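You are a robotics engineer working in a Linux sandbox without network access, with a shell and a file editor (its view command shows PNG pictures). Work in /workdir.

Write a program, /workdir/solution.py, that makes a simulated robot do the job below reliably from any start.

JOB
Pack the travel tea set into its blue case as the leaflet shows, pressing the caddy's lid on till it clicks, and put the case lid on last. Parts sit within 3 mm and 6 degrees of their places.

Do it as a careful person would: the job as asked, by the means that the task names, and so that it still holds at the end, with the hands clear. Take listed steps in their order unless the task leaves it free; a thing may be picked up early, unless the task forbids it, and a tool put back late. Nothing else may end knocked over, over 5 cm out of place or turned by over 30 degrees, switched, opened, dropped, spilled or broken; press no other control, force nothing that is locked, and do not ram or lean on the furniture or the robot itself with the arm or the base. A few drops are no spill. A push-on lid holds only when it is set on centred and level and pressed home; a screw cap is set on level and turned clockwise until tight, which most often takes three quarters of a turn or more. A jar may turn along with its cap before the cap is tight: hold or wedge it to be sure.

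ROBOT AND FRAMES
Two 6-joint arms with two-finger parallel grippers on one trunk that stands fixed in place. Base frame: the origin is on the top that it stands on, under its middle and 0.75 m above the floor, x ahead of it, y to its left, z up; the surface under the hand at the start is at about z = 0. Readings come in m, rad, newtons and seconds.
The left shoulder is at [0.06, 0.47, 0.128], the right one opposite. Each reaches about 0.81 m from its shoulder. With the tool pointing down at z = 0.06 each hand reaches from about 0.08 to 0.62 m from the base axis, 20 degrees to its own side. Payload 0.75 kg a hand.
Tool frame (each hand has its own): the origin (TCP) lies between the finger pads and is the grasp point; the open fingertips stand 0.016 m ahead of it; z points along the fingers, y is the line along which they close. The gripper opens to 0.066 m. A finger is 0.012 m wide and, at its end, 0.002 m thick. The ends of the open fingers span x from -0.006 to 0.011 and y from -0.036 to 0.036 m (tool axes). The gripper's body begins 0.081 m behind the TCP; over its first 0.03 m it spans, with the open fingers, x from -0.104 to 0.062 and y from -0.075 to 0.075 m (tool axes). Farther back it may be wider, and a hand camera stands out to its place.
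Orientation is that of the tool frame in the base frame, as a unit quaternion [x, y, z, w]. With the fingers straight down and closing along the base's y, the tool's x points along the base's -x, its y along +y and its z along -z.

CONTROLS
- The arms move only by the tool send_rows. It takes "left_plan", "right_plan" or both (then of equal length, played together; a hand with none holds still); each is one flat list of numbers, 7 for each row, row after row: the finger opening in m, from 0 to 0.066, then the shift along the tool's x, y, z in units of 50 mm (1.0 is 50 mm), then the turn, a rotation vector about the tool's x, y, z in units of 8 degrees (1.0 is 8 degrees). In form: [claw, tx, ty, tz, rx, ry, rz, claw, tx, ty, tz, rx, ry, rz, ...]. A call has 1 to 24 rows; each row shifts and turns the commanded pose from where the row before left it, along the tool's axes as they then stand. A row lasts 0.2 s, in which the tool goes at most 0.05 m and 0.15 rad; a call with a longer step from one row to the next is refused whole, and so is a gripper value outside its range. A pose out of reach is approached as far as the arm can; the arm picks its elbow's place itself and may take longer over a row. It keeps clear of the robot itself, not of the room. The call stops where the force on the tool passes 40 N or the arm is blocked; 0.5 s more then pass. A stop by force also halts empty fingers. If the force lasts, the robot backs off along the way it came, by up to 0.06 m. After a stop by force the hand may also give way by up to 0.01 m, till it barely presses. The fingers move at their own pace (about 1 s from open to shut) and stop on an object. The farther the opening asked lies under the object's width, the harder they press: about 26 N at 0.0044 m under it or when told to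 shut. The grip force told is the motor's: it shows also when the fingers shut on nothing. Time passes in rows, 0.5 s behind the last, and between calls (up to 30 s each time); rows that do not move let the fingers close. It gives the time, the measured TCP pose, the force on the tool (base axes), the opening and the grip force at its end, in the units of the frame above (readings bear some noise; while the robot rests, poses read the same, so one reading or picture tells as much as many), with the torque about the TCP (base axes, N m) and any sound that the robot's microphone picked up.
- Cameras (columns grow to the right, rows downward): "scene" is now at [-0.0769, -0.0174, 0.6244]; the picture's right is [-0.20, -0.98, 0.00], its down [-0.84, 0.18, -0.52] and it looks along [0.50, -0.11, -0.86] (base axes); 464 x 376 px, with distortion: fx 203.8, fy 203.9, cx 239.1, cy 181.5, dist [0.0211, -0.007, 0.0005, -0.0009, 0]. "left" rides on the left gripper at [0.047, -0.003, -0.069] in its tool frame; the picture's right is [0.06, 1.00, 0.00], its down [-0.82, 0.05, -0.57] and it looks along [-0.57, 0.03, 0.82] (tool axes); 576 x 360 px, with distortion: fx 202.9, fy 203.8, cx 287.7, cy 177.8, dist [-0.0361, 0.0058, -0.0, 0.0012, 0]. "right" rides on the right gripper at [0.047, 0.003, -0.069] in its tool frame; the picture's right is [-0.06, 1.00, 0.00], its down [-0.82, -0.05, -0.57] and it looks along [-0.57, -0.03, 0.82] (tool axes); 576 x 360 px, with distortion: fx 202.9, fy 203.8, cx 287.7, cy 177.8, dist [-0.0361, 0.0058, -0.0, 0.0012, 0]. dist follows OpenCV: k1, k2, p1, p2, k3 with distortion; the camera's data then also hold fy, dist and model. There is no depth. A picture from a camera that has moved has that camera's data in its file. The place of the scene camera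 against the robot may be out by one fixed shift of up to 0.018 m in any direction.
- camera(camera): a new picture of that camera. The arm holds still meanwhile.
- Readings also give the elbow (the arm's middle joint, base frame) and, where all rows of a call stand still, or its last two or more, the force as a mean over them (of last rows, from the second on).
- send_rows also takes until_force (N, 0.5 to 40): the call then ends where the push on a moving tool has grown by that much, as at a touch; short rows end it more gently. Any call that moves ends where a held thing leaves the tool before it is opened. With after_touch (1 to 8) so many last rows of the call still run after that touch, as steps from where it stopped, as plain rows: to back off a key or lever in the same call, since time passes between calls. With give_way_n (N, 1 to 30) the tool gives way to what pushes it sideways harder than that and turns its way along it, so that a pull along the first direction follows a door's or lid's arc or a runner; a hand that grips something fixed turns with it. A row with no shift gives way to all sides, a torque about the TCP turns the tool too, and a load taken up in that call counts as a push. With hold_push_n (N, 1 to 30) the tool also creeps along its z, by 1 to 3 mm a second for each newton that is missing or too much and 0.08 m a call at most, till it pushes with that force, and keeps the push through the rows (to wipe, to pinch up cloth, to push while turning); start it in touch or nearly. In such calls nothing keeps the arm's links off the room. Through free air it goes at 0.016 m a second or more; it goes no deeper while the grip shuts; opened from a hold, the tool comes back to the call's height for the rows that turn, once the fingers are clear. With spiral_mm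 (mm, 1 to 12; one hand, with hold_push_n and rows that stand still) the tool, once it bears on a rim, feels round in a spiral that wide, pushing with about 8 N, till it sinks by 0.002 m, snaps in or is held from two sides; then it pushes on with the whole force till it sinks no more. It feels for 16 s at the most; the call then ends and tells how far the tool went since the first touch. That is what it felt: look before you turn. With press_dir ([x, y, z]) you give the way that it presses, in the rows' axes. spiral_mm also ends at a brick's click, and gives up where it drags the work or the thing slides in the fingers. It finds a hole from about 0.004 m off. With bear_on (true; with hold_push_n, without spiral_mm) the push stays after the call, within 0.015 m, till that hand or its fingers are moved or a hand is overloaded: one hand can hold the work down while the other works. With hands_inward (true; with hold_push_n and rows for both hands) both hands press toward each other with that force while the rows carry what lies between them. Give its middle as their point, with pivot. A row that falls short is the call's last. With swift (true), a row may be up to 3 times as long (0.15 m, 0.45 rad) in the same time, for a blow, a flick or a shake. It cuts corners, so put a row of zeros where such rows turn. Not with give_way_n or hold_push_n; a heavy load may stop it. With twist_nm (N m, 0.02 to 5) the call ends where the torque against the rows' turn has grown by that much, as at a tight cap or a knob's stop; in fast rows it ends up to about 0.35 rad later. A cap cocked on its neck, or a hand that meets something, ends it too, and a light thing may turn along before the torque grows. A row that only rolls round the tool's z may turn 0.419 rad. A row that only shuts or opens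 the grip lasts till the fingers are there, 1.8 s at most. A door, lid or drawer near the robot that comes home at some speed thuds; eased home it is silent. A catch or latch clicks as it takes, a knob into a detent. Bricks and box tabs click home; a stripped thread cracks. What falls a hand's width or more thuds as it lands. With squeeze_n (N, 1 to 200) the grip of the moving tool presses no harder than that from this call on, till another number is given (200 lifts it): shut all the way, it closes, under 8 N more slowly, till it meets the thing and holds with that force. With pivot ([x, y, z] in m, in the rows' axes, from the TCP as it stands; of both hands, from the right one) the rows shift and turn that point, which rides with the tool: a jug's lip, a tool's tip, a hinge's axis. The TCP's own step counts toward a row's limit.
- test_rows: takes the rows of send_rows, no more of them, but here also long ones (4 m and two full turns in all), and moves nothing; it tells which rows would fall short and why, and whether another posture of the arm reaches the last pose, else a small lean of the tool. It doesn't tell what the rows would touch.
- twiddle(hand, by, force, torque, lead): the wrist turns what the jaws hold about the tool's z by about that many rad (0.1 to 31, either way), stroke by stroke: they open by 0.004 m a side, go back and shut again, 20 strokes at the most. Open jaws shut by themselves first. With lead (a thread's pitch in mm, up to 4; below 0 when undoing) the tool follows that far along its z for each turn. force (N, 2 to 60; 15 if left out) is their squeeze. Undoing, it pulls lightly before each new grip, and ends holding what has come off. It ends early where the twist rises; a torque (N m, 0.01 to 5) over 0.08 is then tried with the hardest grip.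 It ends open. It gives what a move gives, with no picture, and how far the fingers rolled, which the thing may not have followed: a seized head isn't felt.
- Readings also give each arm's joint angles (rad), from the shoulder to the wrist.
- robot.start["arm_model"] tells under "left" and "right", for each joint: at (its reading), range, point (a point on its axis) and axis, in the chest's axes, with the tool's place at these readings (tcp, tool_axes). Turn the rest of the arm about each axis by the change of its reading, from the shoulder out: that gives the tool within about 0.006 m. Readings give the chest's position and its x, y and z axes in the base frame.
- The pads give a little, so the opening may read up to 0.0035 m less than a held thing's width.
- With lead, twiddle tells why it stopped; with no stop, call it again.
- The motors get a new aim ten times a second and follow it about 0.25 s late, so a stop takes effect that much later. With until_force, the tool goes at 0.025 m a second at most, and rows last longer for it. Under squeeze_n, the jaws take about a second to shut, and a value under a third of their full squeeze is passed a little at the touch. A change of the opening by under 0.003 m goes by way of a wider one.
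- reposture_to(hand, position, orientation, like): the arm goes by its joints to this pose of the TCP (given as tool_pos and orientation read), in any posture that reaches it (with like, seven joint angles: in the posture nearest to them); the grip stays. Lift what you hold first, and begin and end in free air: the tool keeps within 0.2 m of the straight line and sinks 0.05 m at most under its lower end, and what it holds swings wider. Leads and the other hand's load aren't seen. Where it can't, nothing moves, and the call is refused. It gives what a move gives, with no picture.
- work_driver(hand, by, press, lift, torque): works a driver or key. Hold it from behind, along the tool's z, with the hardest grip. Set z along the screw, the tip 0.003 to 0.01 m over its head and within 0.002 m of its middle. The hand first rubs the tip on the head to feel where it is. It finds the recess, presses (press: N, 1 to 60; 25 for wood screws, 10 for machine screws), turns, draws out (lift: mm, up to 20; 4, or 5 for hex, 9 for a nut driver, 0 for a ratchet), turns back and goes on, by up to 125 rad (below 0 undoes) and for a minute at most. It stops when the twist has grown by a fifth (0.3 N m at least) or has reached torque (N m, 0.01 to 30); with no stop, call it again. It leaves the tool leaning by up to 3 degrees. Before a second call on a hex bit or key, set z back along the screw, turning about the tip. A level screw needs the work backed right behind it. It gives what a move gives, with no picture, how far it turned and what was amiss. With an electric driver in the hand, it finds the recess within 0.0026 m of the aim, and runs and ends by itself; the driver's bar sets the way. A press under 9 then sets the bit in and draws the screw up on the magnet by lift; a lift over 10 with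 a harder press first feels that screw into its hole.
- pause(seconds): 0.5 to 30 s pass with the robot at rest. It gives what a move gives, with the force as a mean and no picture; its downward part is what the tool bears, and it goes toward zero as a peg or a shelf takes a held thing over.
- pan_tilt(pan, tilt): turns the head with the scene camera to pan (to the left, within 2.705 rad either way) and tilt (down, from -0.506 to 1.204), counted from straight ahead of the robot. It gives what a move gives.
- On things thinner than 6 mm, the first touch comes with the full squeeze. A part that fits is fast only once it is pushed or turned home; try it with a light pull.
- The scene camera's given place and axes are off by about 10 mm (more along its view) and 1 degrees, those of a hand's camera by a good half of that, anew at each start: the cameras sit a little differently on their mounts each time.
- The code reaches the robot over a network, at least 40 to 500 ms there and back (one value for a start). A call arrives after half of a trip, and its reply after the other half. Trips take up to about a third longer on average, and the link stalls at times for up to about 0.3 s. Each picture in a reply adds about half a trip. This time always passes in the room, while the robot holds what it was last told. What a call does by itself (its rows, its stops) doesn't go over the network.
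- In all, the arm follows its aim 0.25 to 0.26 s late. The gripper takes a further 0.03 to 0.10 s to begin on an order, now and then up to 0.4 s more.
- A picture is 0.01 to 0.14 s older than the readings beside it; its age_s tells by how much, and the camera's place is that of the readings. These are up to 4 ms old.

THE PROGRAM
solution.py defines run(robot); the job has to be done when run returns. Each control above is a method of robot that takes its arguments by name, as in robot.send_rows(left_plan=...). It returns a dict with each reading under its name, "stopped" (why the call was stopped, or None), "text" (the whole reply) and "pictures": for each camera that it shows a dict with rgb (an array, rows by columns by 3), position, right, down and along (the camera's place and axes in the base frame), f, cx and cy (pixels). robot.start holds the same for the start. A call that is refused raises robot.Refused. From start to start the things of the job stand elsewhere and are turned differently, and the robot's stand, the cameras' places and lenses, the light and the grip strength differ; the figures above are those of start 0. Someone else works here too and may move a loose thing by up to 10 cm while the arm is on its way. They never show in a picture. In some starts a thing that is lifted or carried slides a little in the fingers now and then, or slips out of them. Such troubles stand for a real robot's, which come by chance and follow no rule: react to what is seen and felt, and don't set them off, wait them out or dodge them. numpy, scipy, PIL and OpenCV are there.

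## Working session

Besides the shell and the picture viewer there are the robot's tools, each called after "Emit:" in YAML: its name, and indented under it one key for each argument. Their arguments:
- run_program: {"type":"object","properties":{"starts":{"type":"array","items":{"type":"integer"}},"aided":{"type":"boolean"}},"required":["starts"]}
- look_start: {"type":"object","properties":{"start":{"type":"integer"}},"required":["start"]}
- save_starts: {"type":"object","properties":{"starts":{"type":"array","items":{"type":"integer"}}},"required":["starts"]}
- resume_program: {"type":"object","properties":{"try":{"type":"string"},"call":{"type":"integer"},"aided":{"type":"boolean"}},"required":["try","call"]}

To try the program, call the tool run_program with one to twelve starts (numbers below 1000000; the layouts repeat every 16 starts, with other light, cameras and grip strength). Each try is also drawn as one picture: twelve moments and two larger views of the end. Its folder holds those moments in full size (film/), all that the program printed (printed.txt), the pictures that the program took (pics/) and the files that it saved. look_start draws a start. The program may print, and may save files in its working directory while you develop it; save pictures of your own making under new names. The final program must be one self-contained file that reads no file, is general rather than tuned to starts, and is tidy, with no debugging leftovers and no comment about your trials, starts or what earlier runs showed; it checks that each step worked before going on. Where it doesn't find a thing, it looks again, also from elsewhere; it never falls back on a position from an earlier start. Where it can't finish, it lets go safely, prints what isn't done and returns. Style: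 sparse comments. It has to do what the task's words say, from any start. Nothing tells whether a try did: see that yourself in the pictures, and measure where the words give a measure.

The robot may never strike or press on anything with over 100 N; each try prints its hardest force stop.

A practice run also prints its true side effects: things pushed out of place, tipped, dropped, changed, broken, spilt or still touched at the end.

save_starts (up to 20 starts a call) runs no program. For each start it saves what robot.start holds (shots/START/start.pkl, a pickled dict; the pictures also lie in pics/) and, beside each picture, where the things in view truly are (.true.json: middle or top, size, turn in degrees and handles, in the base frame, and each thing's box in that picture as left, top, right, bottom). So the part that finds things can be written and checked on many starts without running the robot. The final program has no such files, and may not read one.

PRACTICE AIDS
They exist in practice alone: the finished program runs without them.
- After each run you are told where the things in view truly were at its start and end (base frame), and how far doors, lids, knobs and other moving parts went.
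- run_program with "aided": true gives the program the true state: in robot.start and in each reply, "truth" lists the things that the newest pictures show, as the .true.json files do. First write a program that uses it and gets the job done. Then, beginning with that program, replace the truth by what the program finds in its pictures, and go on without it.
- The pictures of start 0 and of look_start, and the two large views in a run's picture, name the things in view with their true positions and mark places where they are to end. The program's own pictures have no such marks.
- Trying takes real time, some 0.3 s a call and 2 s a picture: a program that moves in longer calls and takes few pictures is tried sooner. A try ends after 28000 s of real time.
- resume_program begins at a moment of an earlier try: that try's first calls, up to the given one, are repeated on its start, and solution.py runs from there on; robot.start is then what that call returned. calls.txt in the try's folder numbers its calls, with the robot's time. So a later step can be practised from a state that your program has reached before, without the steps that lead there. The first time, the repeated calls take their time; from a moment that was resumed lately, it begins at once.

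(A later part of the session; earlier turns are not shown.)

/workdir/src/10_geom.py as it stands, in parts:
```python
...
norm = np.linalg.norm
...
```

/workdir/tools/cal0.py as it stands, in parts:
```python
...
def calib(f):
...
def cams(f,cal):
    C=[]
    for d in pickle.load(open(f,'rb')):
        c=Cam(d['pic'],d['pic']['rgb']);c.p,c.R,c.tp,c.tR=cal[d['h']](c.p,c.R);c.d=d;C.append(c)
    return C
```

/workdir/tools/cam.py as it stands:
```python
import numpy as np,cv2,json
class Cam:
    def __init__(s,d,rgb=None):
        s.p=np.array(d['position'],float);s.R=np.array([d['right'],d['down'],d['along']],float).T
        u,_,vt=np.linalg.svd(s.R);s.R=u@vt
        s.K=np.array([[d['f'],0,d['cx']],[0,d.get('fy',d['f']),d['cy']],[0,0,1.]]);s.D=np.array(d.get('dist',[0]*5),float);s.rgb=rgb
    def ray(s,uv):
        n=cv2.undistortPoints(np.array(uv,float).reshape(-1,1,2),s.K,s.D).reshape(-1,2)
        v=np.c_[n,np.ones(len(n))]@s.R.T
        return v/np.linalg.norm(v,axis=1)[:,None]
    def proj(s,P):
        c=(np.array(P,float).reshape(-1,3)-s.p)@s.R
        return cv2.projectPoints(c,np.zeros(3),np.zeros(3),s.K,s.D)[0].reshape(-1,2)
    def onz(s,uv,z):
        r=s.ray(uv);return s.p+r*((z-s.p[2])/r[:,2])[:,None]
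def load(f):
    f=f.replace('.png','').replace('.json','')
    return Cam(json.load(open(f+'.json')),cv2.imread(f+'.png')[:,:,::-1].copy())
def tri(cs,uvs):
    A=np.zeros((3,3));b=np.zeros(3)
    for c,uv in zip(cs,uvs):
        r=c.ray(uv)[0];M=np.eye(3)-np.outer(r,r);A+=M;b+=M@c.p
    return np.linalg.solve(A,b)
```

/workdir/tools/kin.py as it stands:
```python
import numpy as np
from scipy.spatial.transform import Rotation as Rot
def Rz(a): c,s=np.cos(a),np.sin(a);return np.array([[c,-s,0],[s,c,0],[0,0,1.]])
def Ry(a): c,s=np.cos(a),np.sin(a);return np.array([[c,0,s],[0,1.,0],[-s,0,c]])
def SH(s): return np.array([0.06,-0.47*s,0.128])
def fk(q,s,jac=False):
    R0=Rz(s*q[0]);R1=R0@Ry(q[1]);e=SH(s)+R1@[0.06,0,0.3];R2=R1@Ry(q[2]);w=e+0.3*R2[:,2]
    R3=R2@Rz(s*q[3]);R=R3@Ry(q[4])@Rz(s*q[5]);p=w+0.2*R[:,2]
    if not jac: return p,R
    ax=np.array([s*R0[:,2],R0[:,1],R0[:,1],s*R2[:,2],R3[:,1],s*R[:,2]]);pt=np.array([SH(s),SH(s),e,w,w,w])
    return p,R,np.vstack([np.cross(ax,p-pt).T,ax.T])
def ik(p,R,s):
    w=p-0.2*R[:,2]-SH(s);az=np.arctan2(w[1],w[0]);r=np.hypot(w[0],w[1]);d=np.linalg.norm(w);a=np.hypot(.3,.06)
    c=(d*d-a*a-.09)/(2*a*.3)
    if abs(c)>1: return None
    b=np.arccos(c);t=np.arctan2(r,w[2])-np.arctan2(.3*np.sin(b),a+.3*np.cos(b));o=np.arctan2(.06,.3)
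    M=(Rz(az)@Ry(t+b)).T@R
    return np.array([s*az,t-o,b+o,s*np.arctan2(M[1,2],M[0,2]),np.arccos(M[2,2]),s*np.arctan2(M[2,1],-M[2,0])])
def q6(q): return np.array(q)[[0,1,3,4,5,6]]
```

View /workdir/v/a.png

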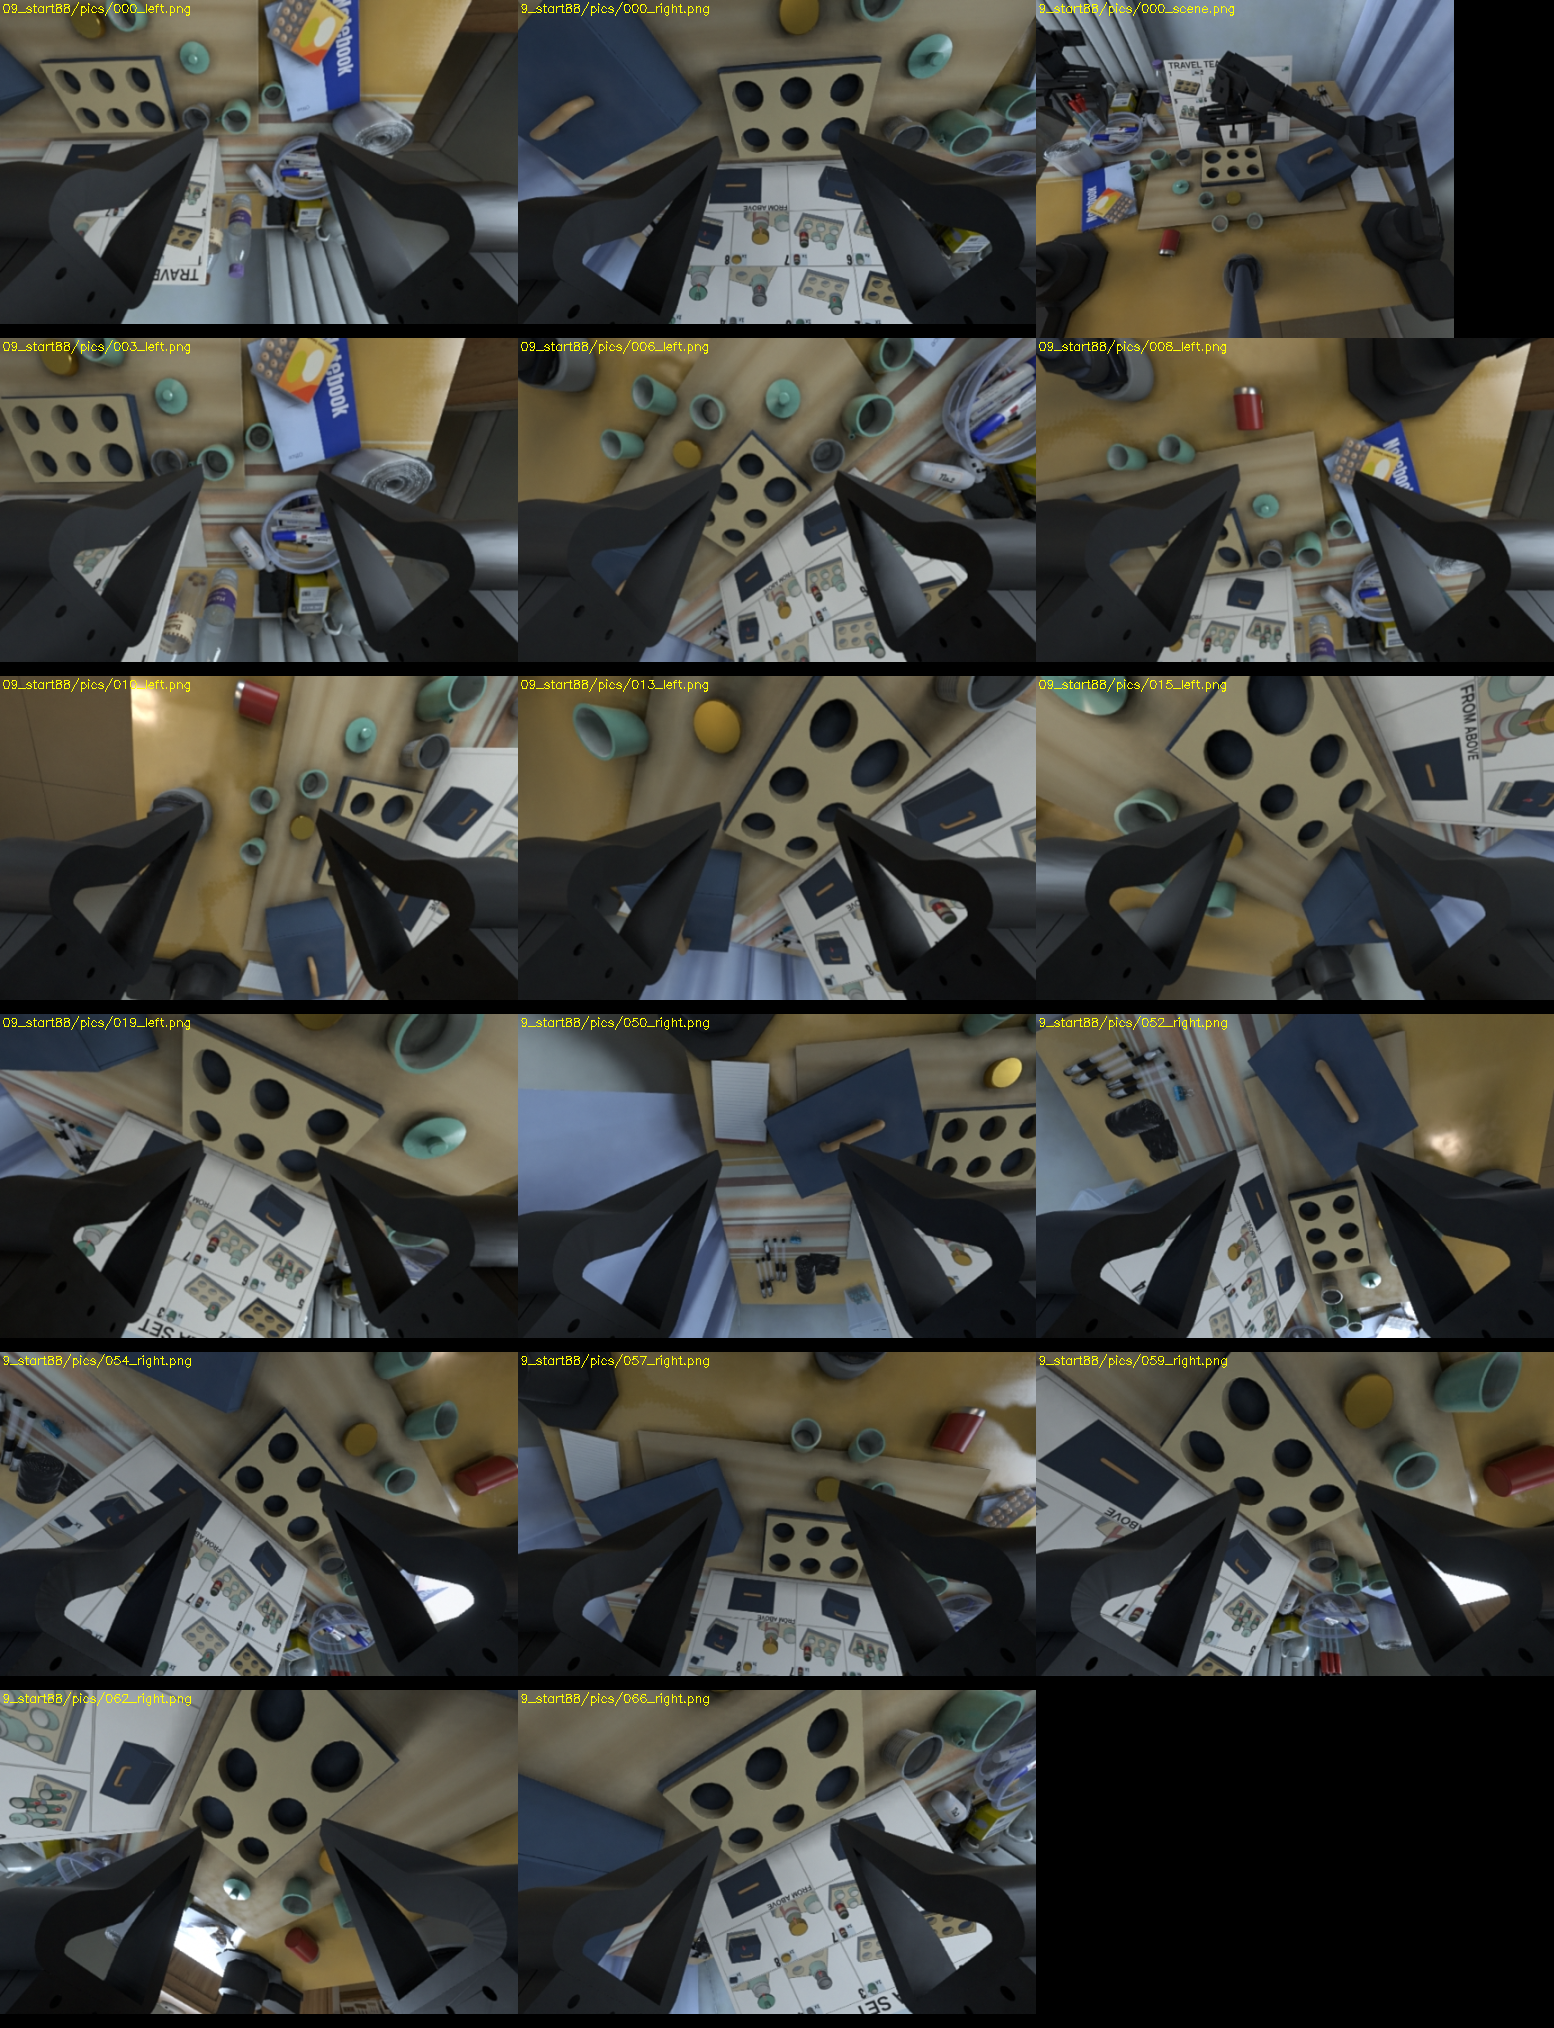

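```bash
cd /workdir && cat tools/cal0.py; ls runs/006_start0/pics | grep png | tr '\n' ' '; python3 - <<'E'
import pickle,cv2,numpy as np
L=pickle.load(open('runs/006_start0/log.pkl','rb'))
print(len(L),L[0].keys())
E
```

```text
import sys,pickle;sys.path.insert(0,'tools')
from kin import *
from cam import *
from scipy.optimize import least_squares
def calib(f):
  P=pickle.load(open(f+'/poses.pkl','rb'));out={}
  for h,s in(('left',-1),('right',1)):
    E=[d for d in P if d['h']==h]
    Rm=Rot.from_matrix([d['tR'].T@d['Rr'] for d in E]).mean().as_matrix();pm=np.mean([d['tR'].T@(d['pr']-d['tp']) for d in E],0)
    def f(x,pr,Rr,Rm=Rm,pm=pm,s=s):
        q=ik(pr-Rr@Rm.T@pm,Rr@Rm.T,s);p,R=fk(q+x[:6],s)
        B=Rot.from_rotvec(x[15:18]).as_matrix();p=B@(p-SH(s))+SH(s)+x[12:15];R=B@R
        return p+R@(pm+x[6:9]),R@Rot.from_rotvec(x[9:12]).as_matrix()@Rm,p,R
    def r(x):
        o=[]
        for d in E:
            pc,Rc,_,_=f(x,d['pr'],d['Rr']);o.append(np.r_[(pc-d['p'])*1000,Rot.from_matrix(Rc@d['R'].T).as_rotvec()*200])
        return np.array(o)
    x=least_squares(lambda x:np.r_[r(x).ravel()/.3,x[:6]/.05,x[6:9]/.005,x[9:12]/.01,x[12:15]/.005,x[15:18]/.02],np.zeros(18)).x
    out[h]=lambda pr,Rr,f=f,x=x:f(x,pr,Rr)
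  return out
def cams(f,cal):
    C=[]
    for d in pickle.load(open(f,'rb')):
        c=Cam(d['pic'],d['pic']['rgb']);c.p,c.R,c.tp,c.tR=cal[d['h']](c.p,c.R);c.d=d;C.append(c)
    return C
000_left.png 000_right.png 000_scene.png 300_right.png 302_right.png 305_right.png 307_right.png 309_right.png 313_right.png 318_right.png 322_right.png 326_right.png 331_right.png 335_right.png 342_left.png 346_left.png 350_left.png 355_left.png 359_left.png 363_left.png 368_left.png 372_left.png 376_left.png 380_left.png 385_left.png 389_left.png 393_left.png 24 dict_keys(['h', 'tag', 'pic', 'truth', 'p', 'R', 'q', 'w'])
```

```bash
cd /workdir && python3 - <<'E'
import sys;sys.path.insert(0,'tools')
from cal0 import *
cal=calib('runs/005_start0');C=cams('runs/006_start0/log.pkl',cal)
tr=C[0].d['truth']
import pickle
st=pickle.load(open('shots/0/start.pkl','rb'))
import json
T=json.load(open('shots/0/pics/000_scene.true.json'))
T=T['things'] if isinstance(T,dict) and 'things' in T else T
print(type(T), (T.keys() if isinstance(T,dict) else T[0]))
E
```

```text
<class 'list'> {'name': 'green tea cup', 'centre': [0.225, 0.119, 0.029], 'size': [0.045, 0.045, 0.04], 'yaw': -165.0, 'tilt': 0, 'foot_top_z': [0.009, 0.049], 'box': [171, 197, 188, 215]}
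```

```bash
cd /workdir && python3 - <<'E'
import sys;sys.path.insert(0,'tools')
from cal0 import *
cal=calib('runs/005_start0');C=cams('runs/006_start0/log.pkl',cal)
import json
T=json.load(open('shots/0/pics/000_scene.true.json'))
rows=[]
for name in ['green tea cup','green travel teapot','steel tea strainer','green teapot lid','red tea caddy','gold caddy lid']:
    cand=[]
    for t in T:
        if t['name']!=name: continue
        P=np.array(t['centre'])
        for c in C:
            v=(P-c.p)@c.R
            if v[2]<0.03: continue
            uv=c.K[:2,:2]@(v[:2]/v[2])+c.K[:2,2]
            if 50<uv[0]<526 and 35<uv[1]<170: cand.append((np.linalg.norm(v),uv,c))
    cand.sort(key=lambda x:x[0]);row=[]
    for d,uv,c in cand[:4]:
        s=int(0.045/d*203*1.15)
        im=cv2.getRectSubPix(c.rgb,(2*s,2*s),tuple(map(float,uv)));row.append(cv2.resize(im,(300,300),interpolation=cv2.INTER_CUBIC))
    while len(row)<4: row.append(np.zeros((300,300,3),np.uint8))
    rows.append(np.hstack(row))
cv2.imwrite('v/a.png',np.vstack(rows)[...,::-1])
E
```

```text
Traceback (most recent call last):
  File "<stdin>", line 10, in <module>
TypeError: string indices must be integers, not 'str'
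```

View /workdir/v/a.png

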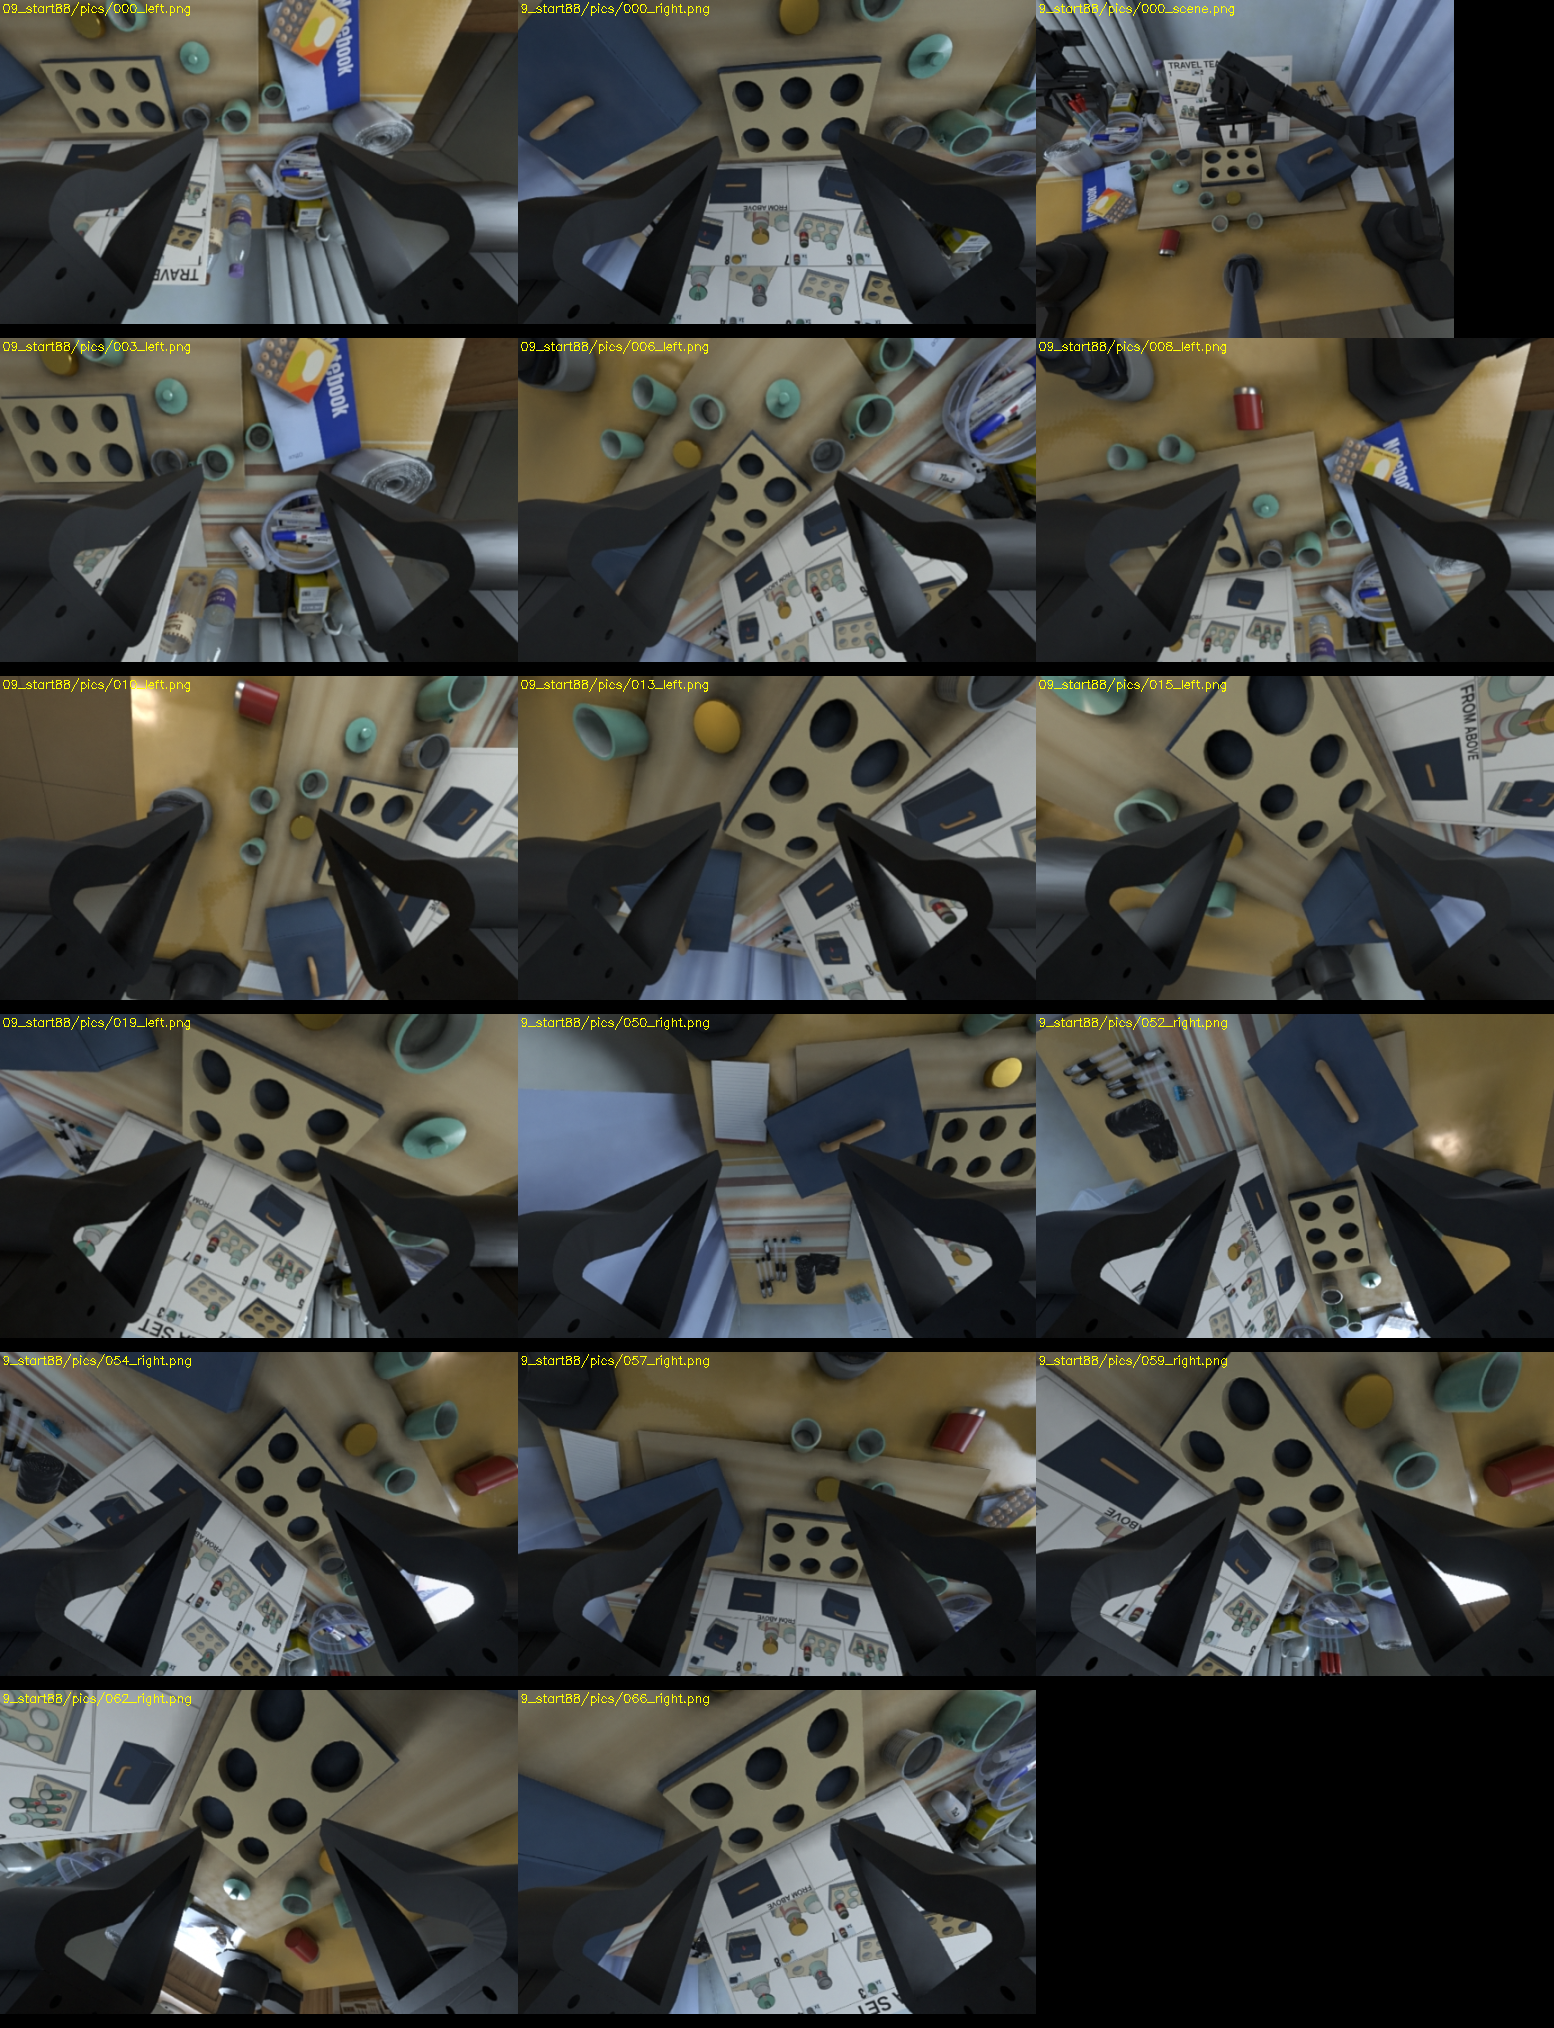

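```bash
cd /workdir && python3 - <<'E'
import sys;sys.path.insert(0,'tools')
from cal0 import *
cal=calib('runs/005_start0');C=cams('runs/006_start0/log.pkl',cal)
import json
T=json.load(open('shots/0/pics/000_scene.true.json'))
rows=[]
for name in ['green tea cup','green travel teapot','steel tea strainer','green teapot lid','red tea caddy','gold caddy lid']:
    cand=[]
    for t in T:
        if not isinstance(t,dict) or t.get('name')!=name: continue
        P=np.array(t['centre'])
        for c in C:
            v=(P-c.p)@c.R
            if v[2]<0.03: continue
            uv=c.K[:2,:2]@(v[:2]/v[2])+c.K[:2,2]
            if 50<uv[0]<526 and 35<uv[1]<170: cand.append((np.linalg.norm(v),uv,c))
    cand.sort(key=lambda x:x[0]);row=[]
    for d,uv,c in cand[:3]:
        s=int(0.045/d*203*1.15)
        im=cv2.getRectSubPix(c.rgb,(2*s,2*s),tuple(map(float,uv)));row.append(cv2.resize(im,(250,250),interpolation=cv2.INTER_CUBIC))
    while len(row)<3: row.append(np.zeros((250,250,3),np.uint8))
    rows.append(np.hstack(row))
cv2.imwrite('v/b.png',np.hstack([np.vstack(rows[:3]),np.vstack(rows[3:])])[...,::-1])
E
```

```text
(no output)
```

View /workdir/v/b.png

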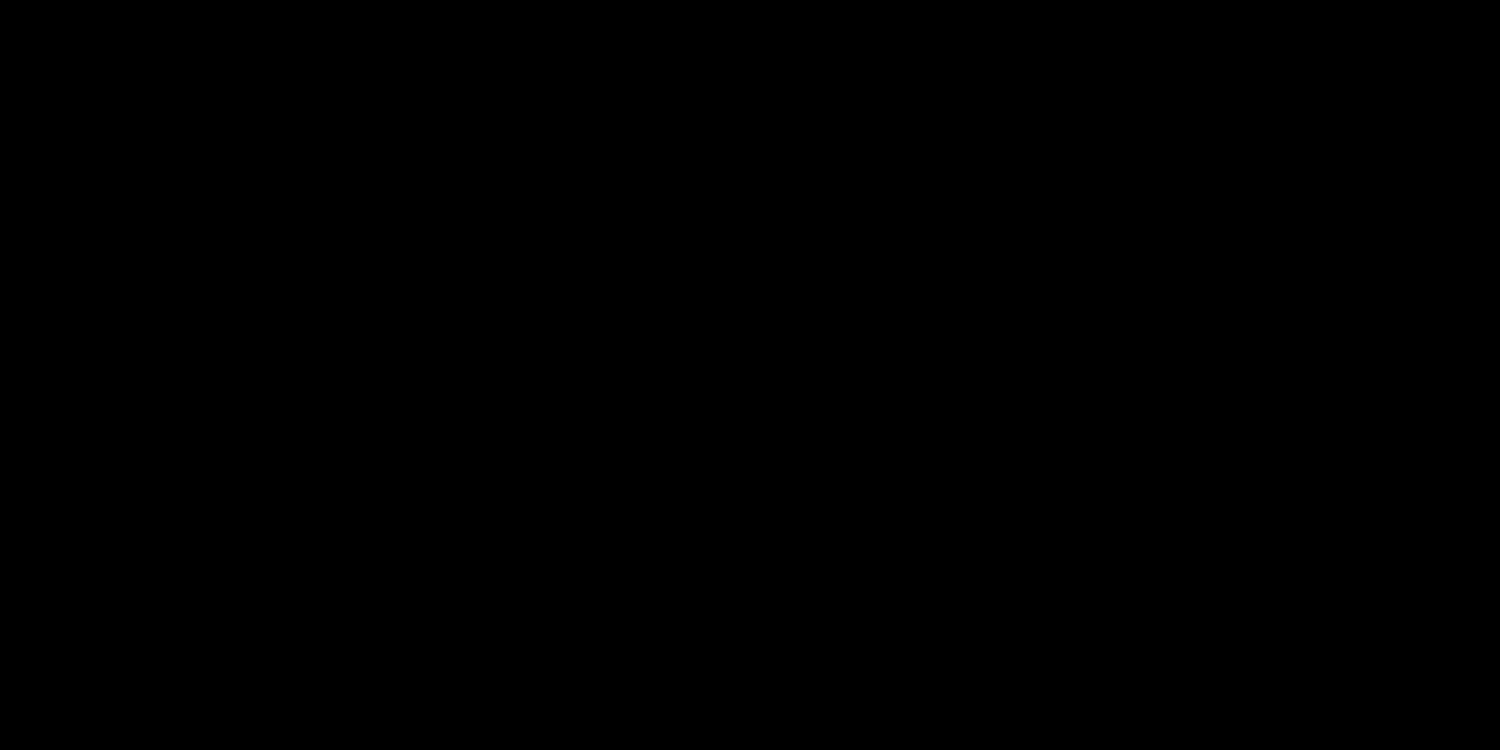

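```bash
cd /workdir && cat tools/cam.py | head -14; python3 - <<'E'
import sys;sys.path.insert(0,'tools')
from cal0 import *
cal=calib('runs/005_start0');C=cams('runs/006_start0/log.pkl',cal)
print(C[0].p,C[0].R,C[0].K)
import json
T=json.load(open('shots/0/pics/000_scene.true.json'))
print([t if isinstance(t,str) else t['name'] for t in T])
E
```

```text
import numpy as np,cv2,json
class Cam:
    def __init__(s,d,rgb=None):
        s.p=np.array(d['position'],float);s.R=np.array([d['right'],d['down'],d['along']],float).T
        u,_,vt=np.linalg.svd(s.R);s.R=u@vt
        s.K=np.array([[d['f'],0,d['cx']],[0,d.get('fy',d['f']),d['cy']],[0,0,1.]]);s.D=np.array(d.get('dist',[0]*5),float);s.rgb=rgb
    def ray(s,uv):
        n=cv2.undistortPoints(np.array(uv,float).reshape(-1,1,2),s.K,s.D).reshape(-1,2)
        v=np.c_[n,np.ones(len(n))]@s.R.T
        return v/np.linalg.norm(v,axis=1)[:,None]
    def proj(s,P):
        c=(np.array(P,float).reshape(-1,3)-s.p)@s.R
        return cv2.projectPoints(c,np.zeros(3),np.zeros(3),s.K,s.D)[0].reshape(-1,2)
    def onz(s,uv,z):
[ 0.3105326  -0.11250253  0.16165863] [[-0.64322143  0.63884158  0.42207539]
 [ 0.76546806  0.52354412  0.37411256]
 [ 0.01802357  0.56372245 -0.82576761]] [[202.9   0.  287.7]
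 [  0.  203.8 177.8]
 [  0.    0.    1. ]]
['time_s', 'things']
```

```bash
cd /workdir && python3 - <<'E'
import sys;sys.path.insert(0,'tools')
from cal0 import *
cal=calib('runs/005_start0');C=cams('runs/006_start0/log.pkl',cal)
import json
T=json.load(open('shots/0/pics/000_scene.true.json'))['things']
rows=[]
for name in ['green tea cup','green travel teapot','steel tea strainer','green teapot lid','red tea caddy','gold caddy lid']:
    cand=[]
    for t in T:
        if t.get('name')!=name: continue
        P=np.array(t['centre'])
        for c in C:
            v=(P-c.p)@c.R
            if v[2]<0.03: continue
            uv=c.K[:2,:2]@(v[:2]/v[2])+c.K[:2,2]
            if 50<uv[0]<526 and 35<uv[1]<170: cand.append((np.linalg.norm(v),uv,c))
    cand.sort(key=lambda x:x[0]);row=[]
    for d,uv,c in cand[:3]:
        s=int(0.045/d*203*1.15)
        im=cv2.getRectSubPix(c.rgb,(2*s,2*s),tuple(map(float,uv)));row.append(cv2.resize(im,(250,250),interpolation=cv2.INTER_CUBIC))
    while len(row)<3: row.append(np.zeros((250,250,3),np.uint8))
    rows.append(np.hstack(row))
cv2.imwrite('v/b.png',np.hstack([np.vstack(rows[:3]),np.vstack(rows[3:])])[...,::-1])
E
```

```text
(no output)
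```

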